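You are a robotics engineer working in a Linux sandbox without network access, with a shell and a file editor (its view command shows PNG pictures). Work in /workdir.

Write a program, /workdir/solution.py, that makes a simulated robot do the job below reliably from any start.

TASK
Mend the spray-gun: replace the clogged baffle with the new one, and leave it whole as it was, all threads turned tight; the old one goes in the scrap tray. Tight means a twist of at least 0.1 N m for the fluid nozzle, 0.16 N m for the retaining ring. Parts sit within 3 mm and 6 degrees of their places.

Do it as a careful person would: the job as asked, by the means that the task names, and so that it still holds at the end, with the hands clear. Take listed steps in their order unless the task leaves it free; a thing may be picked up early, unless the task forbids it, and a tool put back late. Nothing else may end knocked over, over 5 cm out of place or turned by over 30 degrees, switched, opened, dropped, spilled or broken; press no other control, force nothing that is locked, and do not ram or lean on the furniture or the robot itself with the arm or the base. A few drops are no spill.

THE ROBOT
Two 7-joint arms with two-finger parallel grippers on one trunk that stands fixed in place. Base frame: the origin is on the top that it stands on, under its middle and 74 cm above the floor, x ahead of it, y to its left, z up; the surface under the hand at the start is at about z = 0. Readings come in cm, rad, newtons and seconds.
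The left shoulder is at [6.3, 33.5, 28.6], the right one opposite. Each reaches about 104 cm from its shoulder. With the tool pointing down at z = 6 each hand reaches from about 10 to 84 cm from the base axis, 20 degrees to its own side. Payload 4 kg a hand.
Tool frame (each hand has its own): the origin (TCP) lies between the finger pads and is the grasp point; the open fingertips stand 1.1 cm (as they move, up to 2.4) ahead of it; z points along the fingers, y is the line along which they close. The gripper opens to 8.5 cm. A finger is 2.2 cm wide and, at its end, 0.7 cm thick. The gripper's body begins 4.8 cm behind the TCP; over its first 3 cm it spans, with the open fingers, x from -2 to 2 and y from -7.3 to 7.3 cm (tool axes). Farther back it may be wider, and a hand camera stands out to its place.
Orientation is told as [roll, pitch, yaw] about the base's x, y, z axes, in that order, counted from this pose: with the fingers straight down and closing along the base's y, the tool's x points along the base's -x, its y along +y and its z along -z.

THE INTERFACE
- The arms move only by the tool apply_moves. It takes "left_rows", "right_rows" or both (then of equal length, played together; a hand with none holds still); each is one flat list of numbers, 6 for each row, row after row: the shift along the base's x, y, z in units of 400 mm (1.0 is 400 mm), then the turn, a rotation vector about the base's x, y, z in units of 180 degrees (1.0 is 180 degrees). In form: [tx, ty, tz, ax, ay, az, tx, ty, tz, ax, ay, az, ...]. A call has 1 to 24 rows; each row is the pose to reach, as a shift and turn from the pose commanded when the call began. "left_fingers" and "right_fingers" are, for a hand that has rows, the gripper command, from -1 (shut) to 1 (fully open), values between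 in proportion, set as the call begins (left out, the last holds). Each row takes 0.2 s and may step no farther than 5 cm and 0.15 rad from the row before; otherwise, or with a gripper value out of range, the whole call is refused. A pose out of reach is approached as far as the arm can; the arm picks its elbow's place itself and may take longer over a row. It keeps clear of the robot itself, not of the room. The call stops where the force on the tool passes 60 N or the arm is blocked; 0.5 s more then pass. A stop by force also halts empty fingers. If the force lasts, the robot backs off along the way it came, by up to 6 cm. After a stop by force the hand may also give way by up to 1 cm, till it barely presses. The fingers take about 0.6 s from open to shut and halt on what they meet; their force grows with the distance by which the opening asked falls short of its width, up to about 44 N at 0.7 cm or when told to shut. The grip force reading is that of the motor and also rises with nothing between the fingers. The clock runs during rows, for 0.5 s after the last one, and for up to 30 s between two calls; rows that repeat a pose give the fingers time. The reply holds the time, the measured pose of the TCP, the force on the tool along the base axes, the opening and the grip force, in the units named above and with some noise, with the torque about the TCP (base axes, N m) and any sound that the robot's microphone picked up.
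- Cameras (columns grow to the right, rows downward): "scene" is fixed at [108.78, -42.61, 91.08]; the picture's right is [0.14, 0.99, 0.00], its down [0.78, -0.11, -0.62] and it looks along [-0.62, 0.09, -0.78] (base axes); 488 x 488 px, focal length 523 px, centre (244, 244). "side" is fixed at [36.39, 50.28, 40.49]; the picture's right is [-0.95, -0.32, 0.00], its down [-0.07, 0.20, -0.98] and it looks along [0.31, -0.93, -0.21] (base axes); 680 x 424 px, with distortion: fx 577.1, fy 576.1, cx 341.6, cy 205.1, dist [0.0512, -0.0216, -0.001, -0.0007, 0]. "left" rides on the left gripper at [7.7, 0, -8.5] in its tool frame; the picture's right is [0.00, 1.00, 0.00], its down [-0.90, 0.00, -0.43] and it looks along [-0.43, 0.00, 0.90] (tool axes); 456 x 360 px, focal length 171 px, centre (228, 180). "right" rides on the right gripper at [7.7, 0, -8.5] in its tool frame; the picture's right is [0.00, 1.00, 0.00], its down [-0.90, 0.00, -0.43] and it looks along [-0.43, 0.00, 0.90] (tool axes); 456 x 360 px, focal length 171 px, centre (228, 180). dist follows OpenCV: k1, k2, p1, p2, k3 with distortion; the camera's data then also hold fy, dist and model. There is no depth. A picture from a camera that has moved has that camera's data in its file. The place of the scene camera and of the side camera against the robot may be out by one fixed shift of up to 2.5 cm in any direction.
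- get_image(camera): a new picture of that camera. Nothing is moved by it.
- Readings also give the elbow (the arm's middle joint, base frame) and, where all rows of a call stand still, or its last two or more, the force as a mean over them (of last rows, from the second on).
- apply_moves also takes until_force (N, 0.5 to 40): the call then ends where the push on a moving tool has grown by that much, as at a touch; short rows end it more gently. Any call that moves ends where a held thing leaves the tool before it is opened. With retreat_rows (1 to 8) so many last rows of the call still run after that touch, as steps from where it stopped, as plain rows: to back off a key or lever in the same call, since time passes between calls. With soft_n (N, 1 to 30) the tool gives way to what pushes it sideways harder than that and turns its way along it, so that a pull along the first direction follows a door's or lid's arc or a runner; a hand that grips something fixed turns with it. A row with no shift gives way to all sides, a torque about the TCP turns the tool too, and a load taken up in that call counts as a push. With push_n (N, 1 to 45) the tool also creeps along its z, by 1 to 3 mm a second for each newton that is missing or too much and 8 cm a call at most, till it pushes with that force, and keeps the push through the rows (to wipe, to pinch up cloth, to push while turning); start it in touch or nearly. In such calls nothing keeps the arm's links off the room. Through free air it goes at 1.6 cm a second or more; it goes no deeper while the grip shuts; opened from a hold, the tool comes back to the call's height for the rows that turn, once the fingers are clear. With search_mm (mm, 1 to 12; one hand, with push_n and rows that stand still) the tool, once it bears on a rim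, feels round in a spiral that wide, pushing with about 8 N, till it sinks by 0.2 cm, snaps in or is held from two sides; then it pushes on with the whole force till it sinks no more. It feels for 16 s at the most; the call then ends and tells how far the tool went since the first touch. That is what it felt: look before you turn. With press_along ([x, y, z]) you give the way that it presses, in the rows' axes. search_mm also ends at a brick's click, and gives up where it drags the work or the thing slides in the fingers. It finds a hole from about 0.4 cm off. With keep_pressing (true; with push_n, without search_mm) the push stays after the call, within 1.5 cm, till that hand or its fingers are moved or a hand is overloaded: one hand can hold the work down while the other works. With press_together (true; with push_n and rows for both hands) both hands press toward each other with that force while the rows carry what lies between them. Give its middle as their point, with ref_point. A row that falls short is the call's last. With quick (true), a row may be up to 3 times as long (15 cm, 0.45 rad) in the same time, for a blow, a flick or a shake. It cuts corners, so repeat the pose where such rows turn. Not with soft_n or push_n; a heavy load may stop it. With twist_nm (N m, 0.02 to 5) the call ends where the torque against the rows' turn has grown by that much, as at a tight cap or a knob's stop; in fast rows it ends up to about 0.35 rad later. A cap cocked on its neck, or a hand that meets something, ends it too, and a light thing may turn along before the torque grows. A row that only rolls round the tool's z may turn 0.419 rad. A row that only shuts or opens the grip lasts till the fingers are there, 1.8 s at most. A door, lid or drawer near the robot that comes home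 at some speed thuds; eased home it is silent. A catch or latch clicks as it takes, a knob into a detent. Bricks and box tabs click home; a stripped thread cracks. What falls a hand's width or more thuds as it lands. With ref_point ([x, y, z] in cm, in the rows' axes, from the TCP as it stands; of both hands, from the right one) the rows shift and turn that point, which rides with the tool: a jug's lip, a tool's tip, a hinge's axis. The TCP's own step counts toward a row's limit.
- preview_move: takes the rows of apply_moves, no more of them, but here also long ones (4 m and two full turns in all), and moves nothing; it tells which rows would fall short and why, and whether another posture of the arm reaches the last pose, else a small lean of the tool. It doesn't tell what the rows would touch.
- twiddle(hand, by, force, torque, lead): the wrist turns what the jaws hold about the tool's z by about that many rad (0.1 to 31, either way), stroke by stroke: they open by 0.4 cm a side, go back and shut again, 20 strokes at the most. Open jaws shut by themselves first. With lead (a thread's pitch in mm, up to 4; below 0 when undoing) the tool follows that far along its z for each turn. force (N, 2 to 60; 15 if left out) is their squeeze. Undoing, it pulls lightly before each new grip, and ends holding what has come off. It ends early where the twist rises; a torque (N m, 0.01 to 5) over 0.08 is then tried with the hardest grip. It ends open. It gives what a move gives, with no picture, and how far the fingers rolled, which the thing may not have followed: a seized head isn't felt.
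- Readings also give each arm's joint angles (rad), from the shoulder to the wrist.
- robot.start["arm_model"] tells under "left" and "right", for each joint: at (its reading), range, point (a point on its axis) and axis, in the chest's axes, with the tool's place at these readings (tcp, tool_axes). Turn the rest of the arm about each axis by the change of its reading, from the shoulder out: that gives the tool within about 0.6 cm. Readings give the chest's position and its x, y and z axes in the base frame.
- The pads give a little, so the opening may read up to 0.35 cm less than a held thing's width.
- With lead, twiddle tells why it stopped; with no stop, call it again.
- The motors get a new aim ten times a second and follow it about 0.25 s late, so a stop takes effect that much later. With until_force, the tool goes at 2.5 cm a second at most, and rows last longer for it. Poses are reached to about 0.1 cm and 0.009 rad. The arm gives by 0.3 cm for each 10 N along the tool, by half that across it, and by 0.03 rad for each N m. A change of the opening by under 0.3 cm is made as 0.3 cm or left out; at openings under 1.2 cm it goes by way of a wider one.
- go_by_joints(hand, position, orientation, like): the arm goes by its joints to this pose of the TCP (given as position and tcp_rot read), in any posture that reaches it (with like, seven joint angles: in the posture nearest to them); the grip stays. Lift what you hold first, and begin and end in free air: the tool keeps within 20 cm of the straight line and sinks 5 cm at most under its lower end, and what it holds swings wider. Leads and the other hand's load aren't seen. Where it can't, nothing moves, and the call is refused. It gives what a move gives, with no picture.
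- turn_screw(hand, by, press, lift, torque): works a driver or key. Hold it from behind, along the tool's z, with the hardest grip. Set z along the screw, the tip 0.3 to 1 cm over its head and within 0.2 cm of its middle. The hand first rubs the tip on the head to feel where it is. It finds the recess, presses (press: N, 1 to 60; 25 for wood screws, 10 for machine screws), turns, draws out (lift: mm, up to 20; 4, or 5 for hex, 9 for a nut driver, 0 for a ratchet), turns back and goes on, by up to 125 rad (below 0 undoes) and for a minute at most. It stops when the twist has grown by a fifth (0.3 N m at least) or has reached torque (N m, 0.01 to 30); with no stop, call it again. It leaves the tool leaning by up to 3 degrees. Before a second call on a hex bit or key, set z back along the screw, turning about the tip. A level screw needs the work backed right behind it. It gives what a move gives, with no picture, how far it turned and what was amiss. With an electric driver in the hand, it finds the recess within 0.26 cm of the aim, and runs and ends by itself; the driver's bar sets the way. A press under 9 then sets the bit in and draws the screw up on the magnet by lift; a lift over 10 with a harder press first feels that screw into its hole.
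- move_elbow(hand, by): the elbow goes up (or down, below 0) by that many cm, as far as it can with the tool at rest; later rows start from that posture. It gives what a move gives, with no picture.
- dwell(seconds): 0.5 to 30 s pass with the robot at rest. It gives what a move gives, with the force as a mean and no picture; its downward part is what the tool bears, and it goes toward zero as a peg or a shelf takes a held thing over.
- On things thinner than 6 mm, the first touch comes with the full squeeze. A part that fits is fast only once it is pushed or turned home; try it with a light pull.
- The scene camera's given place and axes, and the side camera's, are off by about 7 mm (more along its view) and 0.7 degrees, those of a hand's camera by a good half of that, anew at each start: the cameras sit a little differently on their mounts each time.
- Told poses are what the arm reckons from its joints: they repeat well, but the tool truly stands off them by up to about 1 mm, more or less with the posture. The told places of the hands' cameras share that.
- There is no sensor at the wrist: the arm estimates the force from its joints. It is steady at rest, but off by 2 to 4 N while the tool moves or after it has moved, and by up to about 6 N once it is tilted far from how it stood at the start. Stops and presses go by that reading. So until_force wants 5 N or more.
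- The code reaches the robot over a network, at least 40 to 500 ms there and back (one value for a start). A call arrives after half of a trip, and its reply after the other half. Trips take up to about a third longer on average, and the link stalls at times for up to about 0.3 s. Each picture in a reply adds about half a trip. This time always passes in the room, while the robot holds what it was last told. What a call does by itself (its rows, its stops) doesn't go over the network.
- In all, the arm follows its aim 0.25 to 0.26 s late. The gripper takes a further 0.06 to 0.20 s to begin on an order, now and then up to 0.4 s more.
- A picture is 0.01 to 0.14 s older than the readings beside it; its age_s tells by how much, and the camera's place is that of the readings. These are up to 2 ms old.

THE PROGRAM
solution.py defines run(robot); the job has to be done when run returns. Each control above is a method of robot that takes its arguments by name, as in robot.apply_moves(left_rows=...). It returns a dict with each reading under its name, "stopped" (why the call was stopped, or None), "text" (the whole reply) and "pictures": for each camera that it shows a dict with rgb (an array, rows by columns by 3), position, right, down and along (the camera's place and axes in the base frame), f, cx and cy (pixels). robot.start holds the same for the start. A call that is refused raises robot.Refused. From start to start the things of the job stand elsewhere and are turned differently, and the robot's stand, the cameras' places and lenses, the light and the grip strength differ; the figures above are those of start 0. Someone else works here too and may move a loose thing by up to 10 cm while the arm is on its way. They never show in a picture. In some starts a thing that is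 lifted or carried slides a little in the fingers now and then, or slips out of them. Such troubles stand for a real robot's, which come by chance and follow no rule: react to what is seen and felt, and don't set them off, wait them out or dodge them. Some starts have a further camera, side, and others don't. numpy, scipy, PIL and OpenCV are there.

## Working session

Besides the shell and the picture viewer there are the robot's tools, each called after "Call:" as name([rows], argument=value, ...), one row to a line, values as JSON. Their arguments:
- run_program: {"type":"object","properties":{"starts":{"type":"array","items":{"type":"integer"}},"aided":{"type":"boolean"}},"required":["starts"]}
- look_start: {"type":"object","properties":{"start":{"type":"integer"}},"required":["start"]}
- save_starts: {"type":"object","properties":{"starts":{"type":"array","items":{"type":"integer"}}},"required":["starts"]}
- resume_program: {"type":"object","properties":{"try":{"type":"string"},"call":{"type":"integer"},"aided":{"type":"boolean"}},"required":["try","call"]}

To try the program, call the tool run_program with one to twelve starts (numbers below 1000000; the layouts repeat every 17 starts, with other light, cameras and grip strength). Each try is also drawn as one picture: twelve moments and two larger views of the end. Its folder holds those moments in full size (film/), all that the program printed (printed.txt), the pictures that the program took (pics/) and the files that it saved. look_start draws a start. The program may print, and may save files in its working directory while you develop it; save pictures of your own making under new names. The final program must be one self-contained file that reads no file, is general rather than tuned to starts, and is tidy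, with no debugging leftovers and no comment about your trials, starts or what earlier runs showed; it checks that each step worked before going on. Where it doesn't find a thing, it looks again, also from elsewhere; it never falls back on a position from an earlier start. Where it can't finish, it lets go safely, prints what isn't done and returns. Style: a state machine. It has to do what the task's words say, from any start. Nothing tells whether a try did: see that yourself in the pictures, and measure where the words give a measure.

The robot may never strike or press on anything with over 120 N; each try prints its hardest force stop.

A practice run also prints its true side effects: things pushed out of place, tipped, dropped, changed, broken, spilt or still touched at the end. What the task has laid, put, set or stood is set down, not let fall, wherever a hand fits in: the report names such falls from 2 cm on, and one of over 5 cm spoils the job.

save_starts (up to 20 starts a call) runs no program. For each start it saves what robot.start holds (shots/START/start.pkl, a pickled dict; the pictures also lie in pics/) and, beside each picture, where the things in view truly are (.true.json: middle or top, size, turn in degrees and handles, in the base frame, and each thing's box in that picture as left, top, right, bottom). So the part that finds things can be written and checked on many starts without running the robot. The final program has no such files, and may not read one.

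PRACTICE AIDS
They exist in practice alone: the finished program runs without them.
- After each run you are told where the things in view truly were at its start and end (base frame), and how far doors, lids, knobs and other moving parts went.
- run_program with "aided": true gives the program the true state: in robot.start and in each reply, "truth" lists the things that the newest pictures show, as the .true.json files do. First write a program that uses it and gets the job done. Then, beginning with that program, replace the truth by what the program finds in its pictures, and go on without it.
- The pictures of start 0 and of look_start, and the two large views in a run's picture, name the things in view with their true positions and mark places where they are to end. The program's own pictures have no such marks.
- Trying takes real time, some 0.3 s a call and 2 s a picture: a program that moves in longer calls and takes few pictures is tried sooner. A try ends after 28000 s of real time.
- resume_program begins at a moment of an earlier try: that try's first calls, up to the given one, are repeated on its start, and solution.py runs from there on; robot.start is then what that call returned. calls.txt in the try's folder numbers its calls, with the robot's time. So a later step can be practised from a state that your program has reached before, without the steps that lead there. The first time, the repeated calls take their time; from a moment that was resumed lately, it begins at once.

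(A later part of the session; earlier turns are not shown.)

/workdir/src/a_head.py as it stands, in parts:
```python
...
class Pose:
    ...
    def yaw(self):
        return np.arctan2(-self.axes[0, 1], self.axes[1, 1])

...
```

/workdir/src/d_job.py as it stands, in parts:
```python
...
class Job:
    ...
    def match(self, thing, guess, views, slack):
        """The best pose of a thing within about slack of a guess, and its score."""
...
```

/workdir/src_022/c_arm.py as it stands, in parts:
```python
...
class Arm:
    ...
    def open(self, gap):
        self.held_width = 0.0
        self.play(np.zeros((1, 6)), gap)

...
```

View /workdir/view/a.png

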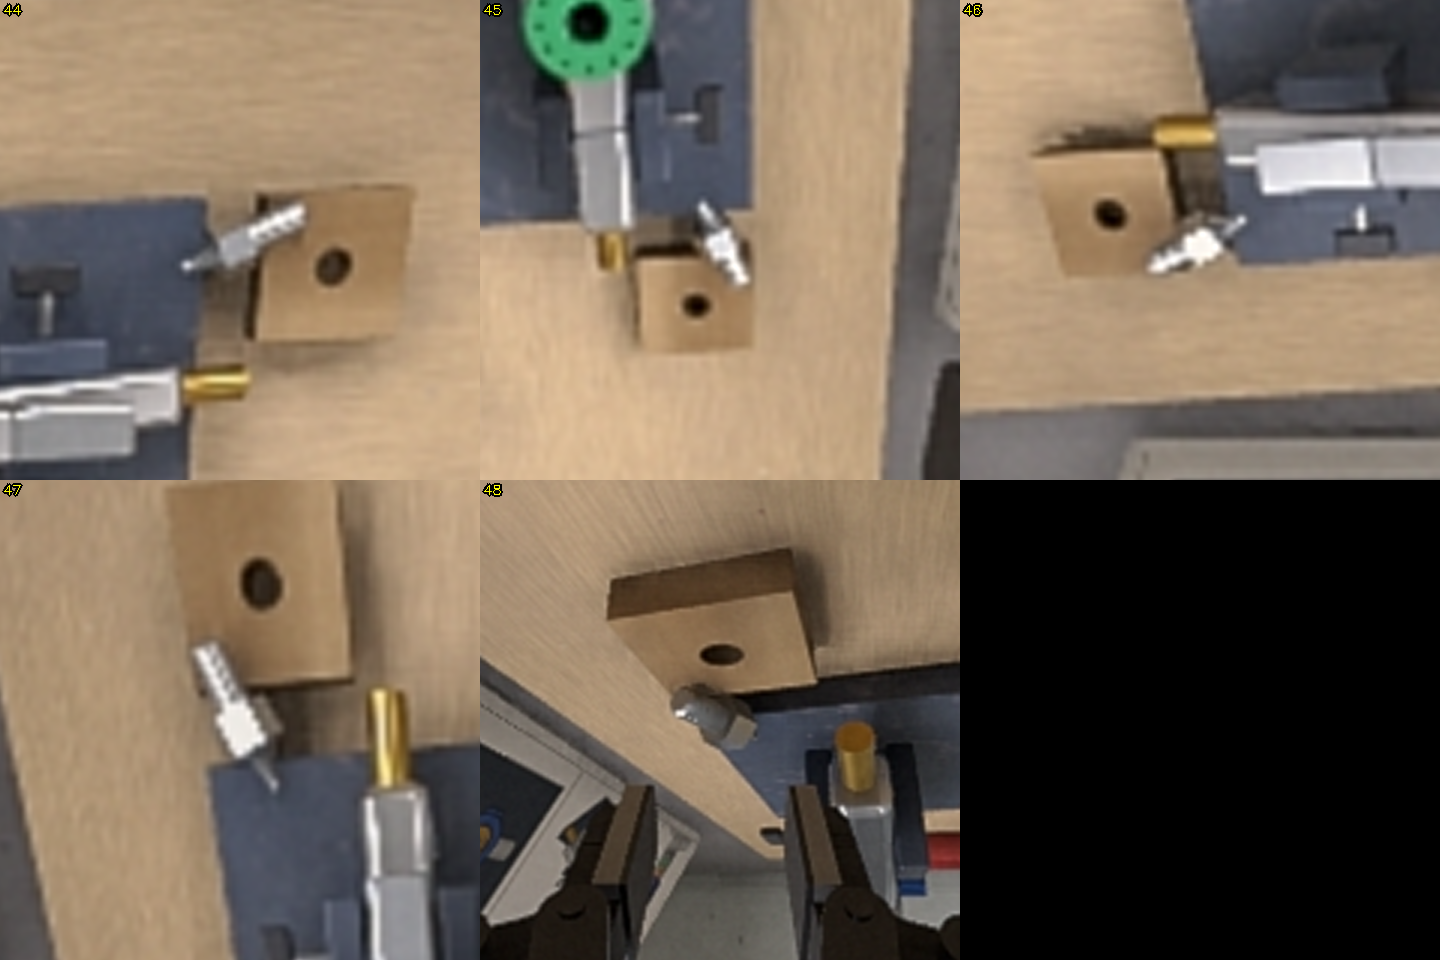

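```bash
cd /workdir && echo "--- 54"; awk '/^28[5-9] /{f=1} /^338 /{f=0} f' runs/025_start54/log.txt | sed -E 's/ e=\[[^]]*\]//; s/ sw=\S+ q7=\S+//; s/stopped in row.*/STOP/; s/ Mz=\S+//' | cut -c1-175 | grep -v "insert/move" | awk '!(/H fluid/ && prev ~ /H fluid/){print} {prev=$0}' | head -75; awk '/^41[5-9] /{f=1} /^420 /{f=0} f' runs/025_start54/log.txt | grep -E "SIGHT|pic" | cut -c1-200
```

```text
--- 54
285 [grip/travel/move] t=750.3 d=[0.  0.  6.8] 0 p=[54.2, -36.93, 23.6] F=[0.1, -0.3, -1.9] gap=4.75
286 [grip/travel/move] t=752.5 d=[-14.56   9.49  -0.03] -44 p=[39.7, -27.45, 23.44] F=[-0.1, -1.4, -2.6] gap=3.28
287 [grip/travel/descend] t=758.5 d=[  0.     0.01 -13.28] -0 p=[39.73, -27.46, 10.15] F=[-1.4, -0.5, 0.7] gap=3.28
288 pic 68 right
   SIGHT fluid nozzle True score 1.43 [ 39.74 -27.42   3.29] yaw 89.6 tilt 0 tint [ 0.45  0.14 -0.08 -0.23  0.22] true [39.8, -27.5, 3.3] yaw 90.0 tilt 0
289 [grip/descend] t=761.2 d=[ 0.02  0.02 -4.48] -1 p=[39.72, -27.41, 5.69] F=[0.5, -0.2, 0.8] gap=3.28
290 pic 69 right
   SIGHT fluid nozzle True score 1.52 [ 39.69 -27.44   3.29] yaw 89.6 tilt 0 tint [ 0.41  0.14 -0.03  0.    0.28] true [39.8, -27.5, 3.3] yaw 90.0 tilt 0
291 [grip/close] t=762.8 d=[0. 0. 0.] 0 p=[39.71, -27.4, 5.73] F=[0.0, -0.9, 2.1] gap=1.69
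      MOVED fluid nozzle [39.8, -27.5, 3.3] 90.0 -> [39.8, -27.5, 3.3] 90.0 tilt 2
== LIFT fluid nozzle
292 [lift] t=764.6 d=[0.   0.   2.03] 0 p=[39.71, -27.45, 7.73] F=[-0.7, -1.7, -2.3] gap=1.69
      H fluid nozzle [ 0.    0.04 -2.43] tilt 2 yaw -90 90.0 at [39.7, -27.5] [3.2, 7.4]
== MOUNT fluid nozzle
293 [mount/travel/move] t=766.4 d=[ 0.    0.   15.77] 0 p=[39.68, -27.37, 23.54] F=[-0.1, 0.4, -1.4] gap=1.69
      H fluid nozzle [-0.02  0.03 -2.44] tilt 1 yaw -90 90.0 at [39.7, -27.4] [19.0, 23.2]
294 [mount/travel/move] t=768.5 d=[ 12.71 -11.33  -1.58] 45 p=[52.4, -38.79, 21.87] F=[-0.8, -0.1, -1.7] gap=1.66
      H fluid nozzle [ 0.02  0.02 -2.67] tilt 0 yaw -90 134.0 at [52.4, -38.8] [17.1, 21.3]
295 pic 70 right
   HOLD mid [-0.06 -0.01 -2.6 ] lean 0 yaw -90.2 score 1.59
   SIGHT new baffle True score 1.67 [ 54.35 -36.9   14.7 ] yaw -15.4 tilt 0 tint [ 0.35  1.12 -0.76  0.25  0.57] true [54.3, -37.0, 14.7] yaw -105.0 tilt 0
      H fluid nozzle [ 0.05  0.03 -2.72] tilt 0 yaw -90 135.0 at [54.3, -37.0] [15.7, 19.9]
297 [mount/insert/touch] t=772.1 d=[-0.01 -0.01 -2.81] 0 p=[54.29, -37.01, 19.1] F=[-0.3, 0.0, 0.1] gap=1.66 STOP
      H fluid nozzle [ 0.05  0.07 -2.9 ] tilt 0 yaw -90 135.0 at [54.3, -37.1] [14.1, 18.3]
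299 [mount/insert/touch] t=774.7 d=[-0.01 -0.03 -1.9 ] 0 p=[54.19, -37.04, 18.75] F=[0.5, 0.5, 0.0] gap=1.66 STOP
      H fluid nozzle [ 0.04  0.06 -2.95] tilt 0 yaw -90 135.0 at [54.2, -37.1] [13.7, 17.9]
      MOVED new baffle [54.2, -37.1, 14.7] -105.0 -> [54.5, -37.0, 14.7] -104.0 tilt 0
      H fluid nozzle [ 0.    0.04 -2.9 ] tilt 0 yaw -90 135.0 at [54.5, -36.9] [14.4, 18.6]
301 [mount/insert/touch] t=776.8 d=[-0.03  0.   -1.61] 0 p=[54.34, -36.95, 19.14] F=[-0.3, -1.3, -0.7] gap=1.66 STOP
      H fluid nozzle [ 0.06  0.02 -2.94] tilt 0 yaw -90 135.0 at [54.3, -37.0] [14.1, 18.3]
303 [mount/insert/touch] t=779.0 d=[-0.02 -0.02 -1.97] 0 p=[54.39, -36.99, 19.22] F=[-2.3, 0.0, 0.2] gap=1.66 STOP
      H fluid nozzle [ 0.01  0.01 -2.92] tilt 1 yaw -90 135.0 at [54.4, -37.0] [14.2, 18.4]
      MOVED new baffle [54.5, -37.0, 14.7] -104.0 -> [54.3, -37.0, 14.7] -104.0 tilt 0
      H fluid nozzle [ 0.05  0.08 -2.9 ] tilt 0 yaw -90 135.0 at [54.2, -37.0] [14.7, 19.0]
305 [mount/insert/touch] t=781.9 d=[ 0.    0.01 -2.06] -0 p=[54.18, -37.03, 18.75] F=[-0.8, -1.3, 0.2] gap=1.66 STOP
      H fluid nozzle [ 0.02  0.06 -2.95] tilt 0 yaw -90 135.0 at [54.2, -37.1] [13.7, 17.9]
307 [mount/insert/touch] t=784.3 d=[-0.01 -0.05 -1.61] 0 p=[54.16, -37.01, 18.75] F=[-1.0, -2.1, 1.4] gap=1.66 STOP
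      H fluid nozzle [ 0.04  0.08 -2.95] tilt 0 yaw -90 135.0 at [54.2, -37.1] [13.7, 17.9]
      MOVED new baffle [54.2, -37.1, 14.7] -105.0 -> [54.3, -36.9, 14.7] -105.0 tilt 0
      H fluid nozzle [ 0.    0.07 -2.93] tilt 0 yaw -90 135.0 at [54.4, -36.9] [14.2, 18.4]
309 [mount/insert/touch] t=786.5 d=[ 0.04  0.02 -1.56] 0 p=[54.43, -36.78, 19.26] F=[-0.3, -1.9, 0.3] gap=1.66 STOP
      H fluid nozzle [-0.02  0.08 -2.96] tilt 0 yaw -90 135.0 at [54.5, -36.8] [14.2, 18.4]
      MOVED new baffle [54.4, -36.8, 14.7] -104.0 -> [54.0, -37.3, 14.7] -103.0 tilt 0
      H fluid nozzle [ 0.06  0.09 -2.94] tilt 0 yaw -90 135.0 at [54.0, -37.4] [14.7, 18.9]
311 [mount/insert/touch] t=788.9 d=[ 0.    0.01 -2.07] 0 p=[53.99, -37.29, 19.27] F=[0.7, 0.3, -0.2] gap=1.66 STOP
      H fluid nozzle [-0.01  0.01 -2.97] tilt 1 yaw -90 135.0 at [54.0, -37.3] [14.2, 18.4]
      MOVED new baffle [54.0, -37.3, 14.7] -103.0 -> [54.5, -36.8, 14.7] -104.0 tilt 0
      H fluid nozzle [-0.01  0.01 -2.98] tilt 1 yaw -90 135.0 at [54.6, -36.7] [14.7, 18.9]
313 [mount/insert/touch] t=791.4 d=[-0.    0.   -2.09] 0 p=[54.57, -36.67, 19.26] F=[-1.3, -1.1, 0.4] gap=1.66 STOP
      H fluid nozzle [-0.01  0.04 -2.96] tilt 1 yaw -90 135.0 at [54.6, -36.7] [14.2, 18.4]
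== MOUNT fluid nozzle
315 [mount/travel/move] t=793.1 d=[-1.79 -1.76  1.61] 0 p=[52.41, -38.77, 22.1] F=[0.0, 0.4, -1.0] gap=1.66
      H fluid nozzle [ 0.04  0.02 -3.  ] tilt 0 yaw -90 135.0 at [52.4, -38.8] [17.0, 21.2]
316 pic 71 right
   HOLD mid [-0.09 -0.02 -2.81] lean 0 yaw -90.2 score 1.45
   SIGHT new baffle True score 1.72 [ 54.48 -36.81  14.7 ] yaw -12.9 tilt 0 tint [ 0.33  1.11 -0.81  0.27  0.53] true [54.4, -36.9, 14.7] yaw -103.0 tilt 0
      H fluid nozzle [ 0.03  0.   -2.98] tilt 1 yaw -90 135.0 at [54.4, -36.9] [15.6, 19.8]
318 [mount/insert/touch] t=797.1 d=[-0.01 -0.01 -2.79] 0 p=[54.29, -36.93, 19.08] F=[-1.1, -0.3, 0.3] gap=1.66 STOP
      H fluid nozzle [ 0.03  0.06 -2.98] tilt 1 yaw -90 135.0 at [54.3, -37.0] [14.0, 18.2]
320 [mount/insert/touch] t=799.5 d=[-0.05  0.   -1.72] 0 p=[54.28, -37.01, 19.05] F=[-0.6, -1.0, -0.7] gap=1.66 STOP
      H fluid nozzle [ 0.04  0.08 -2.95] tilt 1 yaw -90 135.0 at [54.3, -37.1] [14.0, 18.2]
      MOVED new baffle [54.3, -37.1, 14.7] -103.0 -> [54.6, -36.9, 14.7] -102.0 tilt 0
      H fluid nozzle [ 0.04  0.04 -3.03] tilt 0 yaw -90 135.0 at [54.6, -36.9] [14.5, 18.8]
322 [mount/insert/touch] t=801.8 d=[-0.03  0.01 -1.68] -0 p=[54.58, -36.81, 19.27] F=[0.1, -1.1, 0.1] gap=1.66 STOP
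      H fluid nozzle [ 0.06  0.07 -2.97] tilt 0 yaw -90 135.0 at [54.6, -36.9] [14.2, 18.4]
324 [mount/insert/touch] t=804.2 d=[-0.01  0.01 -1.88] 0 p=[54.46, -37.02, 19.26] F=[0.5, -0.5, 0.3] gap=1.66 STOP
      H fluid nozzle [ 0.03  0.08 -2.96] tilt 0 yaw -90 135.0 at [54.5, -37.1] [14.2, 18.4]
      MOVED new baffle [54.5, -37.1, 14.7] -101.0 -> [54.4, -36.9, 14.7] -102.0 tilt 0
      H fluid nozzle [ 0.08  0.04 -2.95] tilt 1 yaw -90 135.0 at [54.3, -36.9] [14.7, 18.9]
326 [mount/insert/touch] t=806.8 d=[-0.02  0.01 -1.86] 0 p=[54.27, -36.95, 19.03] F=[-0.2, -1.4, -0.4] gap=1.66 STOP
      H fluid nozzle [ 0.08  0.02 -2.93] tilt 1 yaw -90 135.0 at [54.2, -37.0] [13.9, 18.2]
      MOVED new baffle [54.3, -37.0, 14.7] -103.0 -> [54.2, -37.0, 14.7] -101.0 tilt 0
      H fluid nozzle [ 0.01  0.02 -2.98] tilt 1 yaw -90 135.0 at [54.2, -37.0] [14.5, 18.7]
328 [mount/insert/touch] t=809.2 d=[ 0.01 -0.04 -1.65] 0 p=[54.17, -36.99, 18.76] F=[-1.5, -0.4, 1.1] gap=1.66 STOP
      H fluid nozzle [ 0.06  0.07 -2.96] tilt 0 yaw -90 135.0 at [54.2, -37.1] [13.7, 17.9]
416 pic 83 right
   SIGHT retaining ring True score 1.42 [ 54.23 -37.01  15.08] yaw 124.0 tilt 0 tint [ 0.59  0.31 -0.09  0.16  0.78] true [54.2, -37.1, 15.1] yaw 125.0 tilt 0
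418 pic 84 right
   SIGHT retaining ring True score 1.54 [ 54.25 -36.99  15.08] yaw 124.0 tilt 0 tint [ 0.45  0.27 -0.05 -0.    0.29] true [54.2, -37.1, 15.1] yaw 125.0 tilt 0
   SIGHT air cap False score 1.77 [ 54.3  -36.92  16.81] yaw -45.8 tilt 0 tint [0.19 0.13 0.01 0.13 0.04] true [54.3, -37.0, 16.8] yaw -45.0 tilt 0
```

```bash
cd /workdir && echo "--- 52"; awk '/DROP/{f=1} /^260 /{f=0} f' runs/025_start52/log.txt | grep -E "DROP|MOVED (air|leaf)|^== (SEARCH|PARK|GRIP)|NOTICE air|SIGHT air|heard|stopped|close\]" | sed -E 's/ sw=\S+ q7=\S+//; s/stopped in row [0-9]+ .right hand.:/STOP/; s/ Mz=\S+//; s/tint \[[^]]*\]//; s/array//g; s/ +/ /g' | cut -c1-170 | head -70
```

```text
--- 52
 DROP air cap gun
66 [<module>] t=171.0 d=[0. 0. 0.] 0 p=[53.95, -38.45, 23.49] e=[ 0. 0. -135.4] F=[-2.2, 2.2, 2.2] gap=8.04 heard: thud
== SEARCH air cap
 NOTICE air cap True (([ 53.21, -54.66, 1.58]), ([ 0., 0., -1.])) true [52.7, -55.3, 2.3] yaw -80.0 tilt 46 39s
 NOTICE air cap True (([ 52.98, -55.47, 1.38]), ([ 0.77, -0.62, -0.14])) true [52.7, -55.3, 2.3] yaw -80.0 tilt 46 1s
== GRIP air cap
 SIGHT air cap True score 0.47 [ 53.57 -55.49 1.39] yaw -54.0 tilt 98 true [52.7, -55.3, 2.3] yaw -80.0 tilt 46
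87 [grip/descend] t=241.8 d=[ 0.01 -0. -4.49] 0 p=[53.72, -55.61, 4.9] e=[ 0.3 -0.1 129.8] F=[-2.1, 1.9, 2.7] gap=4.32 STOP the force on the tool changed by as much as wa
 MOVED air cap [52.7, -55.3, 2.3] -80.0 -> [52.5, -55.5, 2.0] -64.0 tilt 69
 MOVED leaflet [33.7, -51.0, 13.3] 134.0 -> [33.4, -51.2, 13.3] 133.0 tilt 0
== GRIP air cap
 SIGHT air cap True score 0.60 [ 53.53 -56. 1.39] yaw -63.3 tilt 98 true [52.5, -55.5, 2.0] yaw -64.0 tilt 69
 MOVED air cap [52.5, -55.5, 2.0] -64.0 -> [52.2, -55.7, 1.4] -37.0 tilt 98
 MOVED leaflet [33.4, -51.2, 13.3] 133.0 -> [33.0, -51.4, 13.3] 132.0 tilt 0
 SIGHT air cap True score 0.44 [ 53.12 -55.64 1.37] yaw -60.4 tilt 98 true [52.2, -55.7, 1.4] yaw -37.0 tilt 98
95 [grip/close] t=250.3 d=[0. 0. 0.] 0 p=[53.22, -56.07, 3.6] e=[ -0.2 0. 126. ] F=[-3.1, -1.8, 10.9] gap=2.24
 MOVED air cap [52.2, -55.6, 1.4] -37.0 -> [52.2, -55.5, 1.5] -51.0 tilt 92
== SEARCH air cap
 MOVED air cap [52.2, -55.5, 1.5] -51.0 -> [52.0, -55.5, 1.4] -45.0 tilt 98
 NOTICE air cap True (([ 52.3 , -54.99, 1.59]), ([ 0., -0., -1.])) true [52.0, -55.5, 1.4] yaw -45.0 tilt 98 62s
 NOTICE air cap True (([ 52.02, -55.56, 1.36]), ([-0.78, -0.6 , -0.14])) true [52.0, -55.5, 1.4] yaw -45.0 tilt 98 3s
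== GRIP air cap
 SIGHT air cap True score 1.24 [ 52.09 -55.44 1.36] yaw -157.5 tilt 98 true [52.0, -55.5, 1.4] yaw -45.0 tilt 98
 SIGHT air cap True score 1.21 [ 52.07 -55.39 1.36] yaw -163.4 tilt 98 true [52.0, -55.5, 1.4] yaw -45.0 tilt 98
120 [grip/close] t=338.1 d=[0. 0. 0.] 0 p=[52.9, -54.84, 2.71] e=[ 0.4 41.9 36.6] F=[-2.0, -0.1, -1.6] gap=3.08
121 [grip/close] t=339.4 d=[0. 0. 0.] 0 p=[52.9, -54.84, 2.71] e=[ 0.4 41.9 36.6] F=[-2.0, 0.0, -1.5] gap=3.08
 DROP air cap high
== SEARCH air cap
 NOTICE air cap True (([ 42.53, -45.3 , 1.48]), ([ 0., 0., -1.])) true [42.4, -45.9, 1.4] yaw 124.0 tilt 98 34s
 NOTICE air cap True (([ 42.35, -45.88, 1.4 ]), ([ 0.56, -0.82, -0.14])) true [42.4, -45.9, 1.4] yaw 124.0 tilt 98 4s
== GRIP air cap
 SIGHT air cap True score 1.42 [ 42.33 -45.86 1.41] yaw -56.4 tilt 98 true [42.4, -45.9, 1.4] yaw 124.0 tilt 98
147 [grip/descend] t=427.5 d=[-0.02 0.03 -4.49] -1 p=[42.52, -46.05, 5.5] e=[ 0.1 0. 123.8] F=[-1.7, 0.8, 2.3] gap=4.28 STOP the force on the tool changed by as much as w
== GRIP air cap
 SIGHT air cap True score 1.53 [ 42.33 -45.85 1.42] yaw -56.1 tilt 98 true [42.4, -45.9, 1.4] yaw 124.0 tilt 98
154 [grip/descend] t=446.8 d=[-0.01 -0.01 -4.48] 1 p=[42.52, -45.95, 4.91] e=[ 0. -0.1 -55.8] F=[-0.4, 0.7, 0.7] gap=4.28 STOP the force on the tool changed by as much as
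 MOVED leaflet [32.7, -51.6, 13.3] 131.0 -> [32.3, -51.8, 13.3] 131.0 tilt 0
== GRIP air cap
 SIGHT air cap True score 1.49 [ 42.35 -45.85 1.42] yaw -57.2 tilt 98 true [42.4, -45.9, 1.4] yaw 124.0 tilt 98
161 [grip/descend] t=466.7 d=[ 0.04 0.01 -4.49] -1 p=[42.49, -45.94, 4.05] e=[ -0.1 0.2 122.8] F=[0.1, 0.9, 0.4] gap=4.28 STOP the force on the tool changed by as much as
 MOVED leaflet [32.3, -51.8, 13.3] 131.0 -> [32.0, -52.0, 13.3] 131.0 tilt 0
== GRIP air cap
 SIGHT air cap True score 1.58 [ 42.32 -45.86 1.43] yaw -56.1 tilt 98 true [42.4, -45.9, 1.4] yaw 124.0 tilt 98
 SIGHT air cap True score 1.67 [ 42.34 -45.86 1.43] yaw -55.3 tilt 98 true [42.4, -45.9, 1.4] yaw 124.0 tilt 98
171 [grip/close] t=488.9 d=[0. 0. 0.] 0 p=[42.69, -45.93, 3.55] e=[ 0.4 -0.1 -54.8] F=[1.1, 2.1, 10.3] gap=2.68
 MOVED air cap [42.4, -45.9, 1.4] 124.0 -> [42.5, -45.7, 1.4] 113.0 tilt 98
== PARK air cap
178 [park/set_down/touch] t=509.4 d=[ 0.02 0. -1.99] -0 p=[53.18, -18.87, 4.74] e=[ 0.1 0.2 165.3] F=[-2.6, 1.5, 1.0] gap=2.68 STOP the force on the tool changed by as mu
 MOVED air cap [53.5, -18.9, 2.6] -25.0 -> [53.5, -19.0, 2.6] -14.0 tilt 98
== SEARCH air cap
 NOTICE air cap True (([ 53.47, -18.94, 2.6 ]), ([-0.96, 0.25, -0.14])) true [53.5, -19.0, 2.6] yaw -14.0 tilt 98 49s
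 MOVED air cap [53.5, -19.0, 2.6] -14.0 -> [57.1, -23.2, 2.6] 64.0 tilt 98
 MOVED air cap [57.1, -23.2, 2.6] 64.0 -> [58.7, -24.9, 2.6] 48.0 tilt 98
 NOTICE air cap False (([ 53.47, -18.94, 2.6 ]), ([-0.96, 0.25, -0.14])) true [58.7, -24.9, 2.6] yaw 48.0 tilt 98 2s
== SEARCH air cap
 NOTICE air cap True (([ 58.97, -25.63, 2.79]), ([ 0., 0., -1.])) true [58.7, -25.0, 2.6] yaw 49.0 tilt 98 46s
 NOTICE air cap True (([ 58.72, -25.08, 2.55]), ([-0.82, 0.56, -0.14])) true [58.7, -25.0, 2.6] yaw 49.0 tilt 98 2s
== GRIP air cap
 SIGHT air cap True score 1.44 [ 58.72 -25.11 2.55] yaw 13.5 tilt 98 true [58.7, -25.0, 2.6] yaw 49.0 tilt 98
 SIGHT air cap True score 1.48 [ 58.81 -25.15 2.6 ] yaw 9.0 tilt 98 true [58.7, -25.0, 2.6] yaw 49.0 tilt 98
218 [grip/close] t=657.1 d=[0. 0. 0.] 0 p=[58.04, -24.73, 4.26] e=[ -0.2 -19.9 -31.4] F=[-1.7, 2.3, 2.6] gap=2.6
== PARK air cap
 MOVED air cap [41.3, -6.9, 4.7] -62.0 -> [40.3, -6.7, 2.9] -59.0 tilt 0
== SEARCH air cap
 NOTICE air cap True (([40.22, -6.79, 2.81]), ([0., 0., 1.])) true [40.3, -6.7, 2.9] yaw -59.0 tilt 0 37s
 NOTICE air cap True (([40.38, -6.71, 2.81]), ([0., 0., 1.])) true [40.3, -6.7, 2.9] yaw -59.0 tilt 0 2s
== GRIP air cap
 SIGHT air cap True score 1.74 [40.34 -6.72 2.81] yaw 120.4 tilt 0 true [40.3, -6.7, 2.9] yaw -59.0 tilt 0
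 SIGHT air cap True score 2.06 [40.28 -6.74 2.81] yaw 121.2 tilt 0 true [40.3, -6.7, 2.9] yaw -59.0 tilt 0
250 [grip/close] t=753.8 d=[0. 0. 0.] 0 p=[40.37, -6.77, 4.28] e=[ -0.1 -0.1 -149.5] F=[-1.2, 0.1, 1.5] gap=2.68
```

```bash
cd /workdir && cat > dev/slide.py <<'E'
import re,glob,sys,numpy as np
n={}
for f in sorted(glob.glob(f'runs/{sys.argv[1]}_*/log.txt')):
    seg=[];name=None;est=[];on=False
    def flush():
        if len(seg)>1:
            a=np.array(seg); d=a-a[0]; d[:,3]=(d[:,3]+180)%360-180; n[name]=n.get(name,0)+1
            if np.abs(d[:,:3]).max()<3 and (np.abs(d[:,2]).max()>0.22 or np.abs(d[:,0]).max()>0.25) and a[0,4]<8:
                k=np.abs(d).argmax(0); print(f[5:-8],name[:8],'dx,dy,dz,dyaw,dtilt',d[k,range(5)].round(2),'est-true',est)
    for l in open(f):
        if l.startswith('== LIFT') and not on: on=True;seg=[];est=[]
        if on and ('let_go' in l or l.startswith('== SEARCH') or '<module>' in l or l.startswith('== GRIP')): flush();on=False
        m=re.match(r'\s+H (.*?) \[(.*?)\] tilt (\d+) yaw (-?\d+)',l)
        if m and on: name=m[1]; seg.append([*map(float,m[2].split()),float(m[4]),float(m[3])])
        m=re.match(r'\s+HOLD mid \[(.*?)\]',l)
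        if m and on and seg: est.append((np.array(m[1].split(),float)-seg[-1][:3]).round(2).tolist())
print(n)
E
python dev/slide.py '0[12]?'
```

```text
010_start0 retainin dx,dy,dz,dyaw,dtilt [-0.24  0.05  0.56  5.    0.  ] est-true [[0.01, -0.06, 0.06]]
010_start1 fluid no dx,dy,dz,dyaw,dtilt [ 0.08  0.09 -0.28  1.    0.  ] est-true [[-0.04, -0.02, 0.08]]
010_start6 fluid no dx,dy,dz,dyaw,dtilt [-0.16  0.11 -0.25  0.    2.  ] est-true [[0.08, 0.05, 0.1]]
010_start7 fluid no dx,dy,dz,dyaw,dtilt [ 0.29 -0.32 -0.03  1.    0.  ] est-true [[0.07, 0.18, -0.03]]
010_start7 clogged  dx,dy,dz,dyaw,dtilt [ 0.3  -0.09  0.08 19.    5.  ] est-true [[0.16, 0.31, -0.36], [0.14, 0.27, -0.29]]
010_start7 fluid no dx,dy,dz,dyaw,dtilt [-0.3   0.11 -0.03 -1.    0.  ] est-true [[0.19, 0.19, 0.01]]
015_start0 fluid no dx,dy,dz,dyaw,dtilt [-0.12  0.08 -0.32 -1.   -1.  ] est-true [[-0.04, -0.1, 0.18], [-0.07, -0.13, 0.19], [-0.1, -0.09, 0.23], [-0.09, -0.09, 0.23], [-0.14, -0.07, 0.28], [-0.18, -0.11, 0.26], [-0.11, -0.05, 0.21], [-0.1, -0.05, 0.23], [-0.14, -0.12, 0.18], [-0.07, -0.12, 0.19], [0.0, -0.09, 0.14]]
016_start0 fluid no dx,dy,dz,dyaw,dtilt [ 0.18 -0.13 -0.28 -1.   -1.  ] est-true [[-0.16, -0.08, 0.22], [-0.13, -0.03, 0.25], [-0.08, -0.06, 0.12], [-0.09, -0.01, 0.14], [-0.1, -0.08, 0.14], [-0.13, -0.11, 0.15], [-0.12, -0.03, 0.18], [-0.13, -0.12, 0.2], [-0.09, -0.13, 0.18], [0.01, -0.08, 0.05], [0.17, 0.02, -0.05]]
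016_start10 fluid no dx,dy,dz,dyaw,dtilt [ 0.1   0.09 -0.44 -2.    1.  ] est-true [[0.03, -0.01, 0.07], [-0.04, 0.02, 0.06], [0.03, 0.08, -0.02], [0.12, 0.0, -0.1], [0.19, 0.05, -0.22], [0.21, 0.08, -0.33], [0.14, -0.05, -0.16], [0.1, 0.03, -0.1], [0.09, 0.03, -0.16], [0.13, 0.01, -0.2], [0.19, 0.0, -0.11]]
016_start2 retainin dx,dy,dz,dyaw,dtilt [-0.16 -0.03  0.6   0.    0.  ] est-true [[-0.04, -0.03, 0.01]]
016_start2 fluid no dx,dy,dz,dyaw,dtilt [ 0.08 -0.12 -0.35 -1.    1.  ] est-true [[-0.19, -0.06, 0.22], [-0.1, 0.02, 0.2], [-0.16, 0.05, 0.24], [-0.12, 0.01, 0.13], [-0.12, 0.0, 0.15], [0.02, -0.08, 0.01], [-0.02, -0.09, 0.13], [-0.03, -0.05, 0.01], [-0.1, -0.04, 0.06], [-0.03, -0.06, 0.12], [0.05, -0.03, -0.02]]
016_start3 fluid no dx,dy,dz,dyaw,dtilt [-0.2  -0.07 -0.3  -1.    1.  ] est-true [[0.17, -0.0, -0.06]]
016_start3 retainin dx,dy,dz,dyaw,dtilt [0.08 0.04 0.45 0.   0.  ] est-true [[-0.07, -0.11, 0.02]]
016_start4 retainin dx,dy,dz,dyaw,dtilt [-0.03  0.1   0.47 -1.    0.  ] est-true [[-0.05, -0.1, 0.09]]
016_start4 fluid no dx,dy,dz,dyaw,dtilt [ 0.14  0.05 -0.28  0.    1.  ] est-true [[0.03, -0.01, -0.01]]
016_start7 fluid no dx,dy,dz,dyaw,dtilt [ 0.25 -0.39 -0.33  0.    2.  ] est-true [[-0.06, 0.18, 0.09]]
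016_start7 clogged  dx,dy,dz,dyaw,dtilt [ 0.34  0.06 -0.1  -1.    0.  ] est-true [[-0.08, 0.2, 0.07], [-0.09, 0.3, 0.08]]
017_start18 retainin dx,dy,dz,dyaw,dtilt [ 0.08 -0.05  0.48  1.    0.  ] est-true [[-0.05, 0.01, 0.07]]
019_start36 retainin dx,dy,dz,dyaw,dtilt [ 0.04 -0.08  0.62 -1.    0.  ] est-true [[0.03, -0.09, 0.02]]
019_start36 fluid no dx,dy,dz,dyaw,dtilt [-0.1  -0.08 -0.31  1.    0.  ] est-true [[0.09, -0.03, -0.01]]
020_start29 air cap dx,dy,dz,dyaw,dtilt [-2.0e-02  1.2e-01  2.5e-01 -1.8e+02  9.7e+01] est-true []
020_start39 fluid no dx,dy,dz,dyaw,dtilt [-0.08  0.05 -0.29  1.    1.  ] est-true [[0.03, 0.01, 0.16]]
020_start39 fluid no dx,dy,dz,dyaw,dtilt [-0.12  0.04 -0.3   1.    0.  ] est-true [[0.03, 0.01, 0.1]]
020_start40 fluid no dx,dy,dz,dyaw,dtilt [-0.06  0.09 -0.27  1.    1.  ] est-true [[-0.05, 0.05, 0.07]]
020_start42 fluid no dx,dy,dz,dyaw,dtilt [ 0.11 -0.06 -0.29  1.    0.  ] est-true [[0.02, 0.04, 0.03]]
021_start38 retainin dx,dy,dz,dyaw,dtilt [ 0.07  0.09  0.43 -1.    0.  ] est-true [[-0.11, -0.02, 0.13]]
021_start38 retainin dx,dy,dz,dyaw,dtilt [-0.04  0.07  0.6   1.    1.  ] est-true [[-0.12, 0.06, 0.12]]
021_start39 fluid no dx,dy,dz,dyaw,dtilt [-0.06 -0.09 -0.51  1.    2.  ] est-true [[-0.02, -0.01, 0.06]]
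021_start39 fluid no dx,dy,dz,dyaw,dtilt [-0.06 -0.1  -0.29  0.    0.  ] est-true [[0.04, -0.03, 0.03]]
021_start45 fluid no dx,dy,dz,dyaw,dtilt [-0.04 -0.05 -0.36  1.    0.  ] est-true [[-0.11, 0.03, 0.16]]
024_start105 retainin dx,dy,dz,dyaw,dtilt [-0.08  0.06  0.52 -1.    0.  ] est-true [[0.06, 0.11, -0.07]]
024_start105 fluid no dx,dy,dz,dyaw,dtilt [ 0.16  0.06 -0.27  0.    1.  ] est-true [[0.03, 0.03, -0.09]]
024_start106 fluid no dx,dy,dz,dyaw,dtilt [-0.05 -0.06 -0.26  0.    2.  ] est-true [[0.11, -0.05, -0.01]]
024_start106 retainin dx,dy,dz,dyaw,dtilt [ 0.03 -0.09  0.61  1.    1.  ] est-true [[-0.03, -0.01, 0.0]]
024_start46 retainin dx,dy,dz,dyaw,dtilt [-0.11 -0.05  0.36 -1.    0.  ] est-true [[-0.04, 0.0, 0.04]]
024_start47 retainin dx,dy,dz,dyaw,dtilt [ 0.14 -0.04  0.57  0.    0.  ] est-true [[-0.06, 0.02, 0.09]]
024_start47 fluid no dx,dy,dz,dyaw,dtilt [-0.05 -0.07 -0.29  1.    1.  ] est-true [[0.01, 0.11, 0.08]]
024_start47 retainin dx,dy,dz,dyaw,dtilt [-0.09 -0.1   0.43  0.    0.  ] est-true [[-0.04, 0.0, 0.1]]
024_start50 fluid no dx,dy,dz,dyaw,dtilt [-0.11 -0.09 -0.27 -1.    0.  ] est-true [[0.02, 0.04, 0.15]]
025_start53 retainin dx,dy,dz,dyaw,dtilt [ 0.05  0.16  0.34 -1.    0.  ] est-true [[-0.1, -0.03, 0.13]]
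025_start54 fluid no dx,dy,dz,dyaw,dtilt [ 0.09  0.05 -0.6   0.   -2.  ] est-true [[-0.08, -0.03, 0.07], [-0.13, -0.04, 0.19]]
025_start58 retainin dx,dy,dz,dyaw,dtilt [0.03 0.08 0.42 0.   0.  ] est-true [[-0.1, 0.01, 0.15]]
025_start59 retainin dx,dy,dz,dyaw,dtilt [-0.09  0.14  0.33  0.    0.  ] est-true [[-0.06, -0.09, 0.15]]
025_start60 retainin dx,dy,dz,dyaw,dtilt [ 0.1  -0.07  0.32  1.    0.  ] est-true [[-0.07, 0.03, -0.06]]
025_start60 fluid no dx,dy,dz,dyaw,dtilt [-0.06  0.06 -0.3   0.    0.  ] est-true [[0.01, 0.06, 0.09]]
{'retaining ring': 190, 'air cap': 197, 'fluid nozzle': 155, 'clogged baffle': 76, 'new baffle': 90}
```

```bash
cd /workdir && cat > /tmp/ti.py <<'E'
import re,glob,numpy as np
from collections import defaultdict
D=defaultdict(list); col={'retaining ring':0,'new baffle':1,'scrap tray':2,'air cap':3,"nozzle's block":4}
for f in sorted(glob.glob('runs/01[6-9]_*/log.txt')+glob.glob('runs/02?_*/log.txt')):
    for l in open(f):
        if l.startswith('== '): st=l[3:].strip()
        m=re.match(r"\s+SIGHT (.*?) (True|False) score (\S+) \[(.*?)\] yaw.*tint \[(.*?)\](?: true \[(.*?)\])?",l)
        if m:
            p=np.array(m[4].split(),float)
            if m[6] and np.linalg.norm(p-np.array(m[6].split(','),float))>0.5: continue
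            t=float(m[5].split()[col[m[1]]]) if m[1] in col else 9
            D[m[1],st.split()[0],p[2]>10].append((t,float(m[3])))
for k,v in sorted(D.items()):
    v=np.array(v); print(k[0][:10],k[1],'gun' if k[2] else 'low',len(v),'tint',np.sort(v[:,0])[:5],'score',np.sort(v[:,1])[:4])
E
python /tmp/ti.py
```

```text
air cap ALIGN gun 52 tint [0.13 0.15 0.16 0.19 0.19] score [1.5  1.54 1.68 1.76]
air cap GRIP low 211 tint [0.31 0.39 0.4  0.4  0.4 ] score [0.79 0.98 1.03 1.07]
air cap GRIP gun 180 tint [0.43 0.48 0.5  0.5  0.5 ] score [0.98 1.08 1.08 1.1 ]
air cap INSPECT gun 50 tint [0.19 0.2  0.24 0.24 0.26] score [1.52 1.54 1.67 1.81]
air cap MOUNT gun 102 tint [0.58 0.59 0.62 0.63 0.64] score [0.93 1.09 1.16 1.19]
air cap PARK low 73 tint [0.53 0.54 0.56 0.56 0.56] score [0.98 1.31 1.34 1.38]
clogged ba GRIP low 16 tint [9. 9. 9. 9. 9.] score [0.9  0.9  1.14 1.32]
clogged ba GRIP gun 134 tint [9. 9. 9. 9. 9.] score [0.98 1.06 1.12 1.15]
clogged ba SCRAP low 59 tint [9. 9. 9. 9. 9.] score [0.96 1.03 1.04 1.13]
fluid nozz GRIP low 142 tint [9. 9. 9. 9. 9.] score [0.39 0.77 0.77 0.78]
fluid nozz GRIP gun 260 tint [9. 9. 9. 9. 9.] score [0.51 0.57 0.59 0.61]
fluid nozz MOUNT gun 105 tint [9. 9. 9. 9. 9.] score [0.7  0.77 0.79 0.91]
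fluid nozz PARK low 3 tint [9. 9. 9.] score [1.59 1.93 1.98]
fluid nozz REST low 64 tint [9. 9. 9. 9. 9.] score [1.15 1.28 1.39 1.39]
fluid nozz TIGHTEN gun 53 tint [9. 9. 9. 9. 9.] score [1.29 1.36 1.39 1.4 ]
gun's seat MOUNT gun 58 tint [9. 9. 9. 9. 9.] score [1.22 1.42 1.44 1.48]
new baffle GRIP low 156 tint [0.34 0.6  0.61 0.62 0.63] score [0.82 1.15 1.16 1.25]
new baffle MOUNT gun 112 tint [0.44 0.47 0.48 0.5  0.51] score [1.3  1.33 1.33 1.36]
nozzle's b REST low 111 tint [0.03 0.03 0.05 0.07 0.07] score [0.39 0.41 0.45 0.46]
retaining  ALIGN gun 52 tint [0.45 0.46 0.46 0.46 0.46] score [0.99 1.02 1.07 1.12]
retaining  GRIP low 184 tint [0.92 0.96 0.97 0.97 0.97] score [1.6  1.62 1.65 1.67]
retaining  GRIP gun 286 tint [0.42 0.45 0.45 0.45 0.46] score [0.93 0.93 0.99 1.  ]
retaining  INSPECT gun 50 tint [0.42 0.47 0.49 0.5  0.5 ] score [0.92 0.93 0.98 1.01]
retaining  MOUNT gun 50 tint [0.45 0.46 0.47 0.48 0.48] score [1.04 1.19 1.2  1.22]
retaining  PARK low 82 tint [0.98 0.99 1.   1.02 1.02] score [1.39 1.53 1.59 1.6 ]
retaining  TIGHTEN gun 50 tint [0.5  0.58 0.58 0.66 0.67] score [0.89 1.02 1.06 1.1 ]
scrap tray SCRAP low 120 tint [0.72 0.77 0.78 0.78 0.79] score [1.21 1.21 1.22 1.27]
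```

```bash
cd /workdir && grep -H "SIGHT nozzle's block" runs/01[6-9]_*/log.txt runs/02?_*/log.txt | sed -E 's/runs\/([^/]*)\/.*(True|False) score (\S+).*tint \[(.*)\]/\1 \2 \3 \4/' | awk '{print $1,$2,$3,$NF}' | sort -k4 -n | awk '!/^016/' | head -8; echo; grep -H "SIGHT nozzle's block" runs/01[7-9]_*/log.txt runs/02?_*/log.txt | sed -E 's/runs\/([^/]*)\/.*(True|False) score (\S+).*/\1 \2 \3/' | sort -k3 -n | head -5; echo; grep -H -B1 "SIGHT fluid nozzle" runs/01[7-9]_*/log.txt runs/02?_*/log.txt | grep -v '^--' | paste - - | sed -E 's/runs\/([^/]*)\/log.txt-[0-9]+ pic ([0-9]+).*(True|False) score (\S+) (\[[^]]*\]) yaw (\S+).*true/\4 \1:\2 \5 \6/' | sort -n | head -12
```

```text
019_start35 True 1.40 0.03
024_start50 True 1.51 0.03
021_start32 True 1.34 0.05
017_start13 True 1.24 0.07
019_start37 True 1.66 0.07
021_start45 True 1.32 0.07
024_start49 True 1.59 0.07
018_start13 True 1.44 0.08

018_start20 True 0.57
018_start20 True 0.64
018_start20 True 0.65
018_start20 True 0.66
018_start20 True 0.67

runs/018_start13/log.txt-   HOLD mid [-0.03 -0.02 -1.3 ] lean -0 yaw -88.4 score 1.95	runs/018_start13/log.txt:   SIGHT fluid nozzle True score 1.33 [ 54.16 -37.07  15.39] yaw -70.2 tilt 0 tint [ 0.01 -0.01  0.28 -0.14  0.09] true [54.1, -37.1, 15.4] yaw 110.0 tilt 0
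runs/018_start15/log.txt-   HOLD mid [-0.01 -0.01 -1.48] lean -0 yaw 179.4 score 1.63	runs/018_start15/log.txt:   SIGHT fluid nozzle True score 1.14 [ 54.12 -37.18  15.39] yaw -175.4 tilt 0 tint [-0.02  0.12  0.15 -0.09  0.27] true [54.1, -37.1, 15.4] yaw 125.0 tilt 0
runs/018_start19/log.txt-   HOLD mid [-0.17  0.02 -1.33] lean -0 yaw 179.6 score 1.95	runs/018_start19/log.txt:   SIGHT fluid nozzle True score 1.26 [ 54.14 -37.09  15.38] yaw -86.4 tilt 0 tint [-0.01  0.01  0.23 -0.13 -0.01] true [54.1, -37.1, 15.4] yaw 93.0 tilt 0
runs/018_start20/log.txt-      MOVED air cap [63.0, -47.2, 2.9] 101.0 -> [63.1, -47.0, 2.9] 101.0 tilt 0	runs/018_start20/log.txt:   SIGHT fluid nozzle True score 0.83 [ 56.76 -49.2    2.07] yaw -152.5 tilt 88 tint [ 0.42  0.14 -0.03 -0.09  0.25] true [56.7, -49.1, 2.0] yaw -151.0 tilt 90
runs/018_start21/log.txt-   HOLD mid [-0.06 -0.   -1.42] lean 0 yaw -88.0 score 2.18	runs/018_start21/log.txt:   SIGHT fluid nozzle True score 1.34 [ 53.95 -37.14  15.39] yaw -7.9 tilt 0 tint [ 0.02  0.13  0.18 -0.12  0.23] true [54.0, -37.1, 15.4] yaw 51.0 tilt 0
runs/019_start28/log.txt-   HOLD mid [-0.   -0.   -1.47] lean 0 yaw -89.7 score 2.01	runs/019_start28/log.txt:   SIGHT fluid nozzle True score 1.26 [ 54.15 -37.25  15.39] yaw 178.5 tilt 0 tint [-0.    0.15  0.22 -0.09  0.28] true [54.1, -37.1, 15.4] yaw 118.0 tilt 0
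runs/019_start30/log.txt-   HOLD mid [-0.02  0.01 -1.4 ] lean 0 yaw -88.6 score 2.08	runs/019_start30/log.txt:   SIGHT fluid nozzle True score 1.68 [ 54.05 -37.21  15.39] yaw 178.2 tilt 0 tint [-0.05 -0.05  0.28 -0.14 -0.04] true [54.1, -37.2, 15.4] yaw 118.0 tilt 0
runs/019_start33/log.txt-   HOLD mid [ 0.11  0.01 -1.53] lean 0 yaw -89.1 score 2.18	runs/019_start33/log.txt:   SIGHT fluid nozzle True score 1.51 [ 54.22 -37.19  15.39] yaw 167.9 tilt 0 tint [ 0.07  0.15  0.17 -0.14  0.17] true [54.2, -37.1, 15.4] yaw 108.0 tilt 0
runs/019_start35/log.txt-   HOLD mid [ 0.02 -0.01 -1.46] lean -0 yaw -89.8 score 2.05	runs/019_start35/log.txt:   SIGHT fluid nozzle True score 1.42 [ 54.22 -37.11  15.39] yaw 173.2 tilt 0 tint [ 0.    0.01  0.21 -0.15  0.04] true [54.2, -37.1, 15.4] yaw 114.0 tilt 0
runs/019_start36/log.txt-   HOLD mid [ 0.03 -0.03 -2.74] lean 0 yaw -90.5 score 1.82	runs/019_start36/log.txt:   SIGHT fluid nozzle True score 1.41 [ 54.06 -37.12  15.39] yaw 152.3 tilt 0 tint [ 0.    0.15  0.23 -0.05  0.18] true [54.1, -37.1, 15.4] yaw 92.0 tilt 0
runs/019_start37/log.txt-   HOLD mid [ 0.02  0.   -1.45] lean -0 yaw 90.7 score 2.25	runs/019_start37/log.txt:   SIGHT fluid nozzle True score 1.36 [ 54.19 -37.13  15.39] yaw 172.5 tilt 0 tint [-0.01  0.    0.27 -0.14  0.12] true [54.2, -37.2, 15.4] yaw 110.0 tilt 0
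runs/020_start29/log.txt-   HOLD mid [-0.06  0.01 -1.36] lean 0 yaw -90.5 score 2.11	runs/020_start29/log.txt:   SIGHT fluid nozzle True score 1.20 [ 54.14 -37.21  15.38] yaw 175.6 tilt 0 tint [ 0.    0.    0.24 -0.14  0.17] true [54.1, -37.1, 15.4] yaw 117.0 tilt 0
```

```bash
cd /workdir && cat > /tmp/lo.py <<'E'
import re,glob,numpy as np
out=[]
for f in sorted(glob.glob('runs/01[7-9]_*/log.txt')+glob.glob('runs/02?_*/log.txt')):
    for l in open(f):
        if l.startswith('== '): st=l[3:].split()[0]
        m=re.match(r'\d+ pic (\d+)',l)
        if m: pic=m[1]
        m=re.match(r"\s+SIGHT fluid nozzle (True|False) score (\S+) \[(.*?)\] yaw (\S+) .* true \[(.*?)\] yaw (\S+) tilt (\d+)",l)
        if m and int(m[7])<5:
            e=np.array(m[3].split(),float)-np.array(m[5].split(','),float); dy=(float(m[4])-float(m[6])+30)%60-30
            out.append((float(m[2]),f[5:-8]+':'+pic,st,e.round(2).tolist(),round(dy),m[5].split(',')[2]))
print(len(out))
for o in sorted(out)[:8]: print(*o)
print()
for o in sorted(out,key=lambda o:-abs(o[4]))[:8]: print(*o)
E
python /tmp/lo.py
```

```text
533
0.05 017_start13:55 GRIP [11.58, 13.54, -1.22] -18  3.3
0.06 017_start13:40 GRIP [14.21, 3.86, -0.01] 1  3.3
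0.31 017_start13:49 GRIP [33.96, -26.82, -1.21] -10  3.3
0.33 017_start13:43 GRIP [44.39, -13.24, -1.24] 7  3.3
0.33 017_start13:46 GRIP [10.25, 11.7, -1.35] 17  3.3
0.35 017_start13:52 GRIP [50.23, -12.89, -1.22] 15  3.3
0.39 017_start13:31 GRIP [0.09, 0.05, -0.01] -3  3.3
0.43 017_start13:34 GRIP [18.33, -32.24, -2.4] 27  3.3

0.61 020_start32:42 GRIP [-8.92, 23.56, -13.71] -29  15.8
0.43 017_start13:34 GRIP [18.33, -32.24, -2.4] 27  3.3
0.64 020_start32:39 GRIP [-10.96, 22.54, -13.68] -25  15.8
0.91 020_start32:43 GRIP [-10.22, 22.39, -13.73] 23  15.8
0.52 020_start32:47 GRIP [-9.05, 22.58, -13.77] -20  15.8
0.05 017_start13:55 GRIP [11.58, 13.54, -1.22] -18  3.3
0.33 017_start13:46 GRIP [10.25, 11.7, -1.35] 17  3.3
0.35 017_start13:52 GRIP [50.23, -12.89, -1.22] 15  3.3
```

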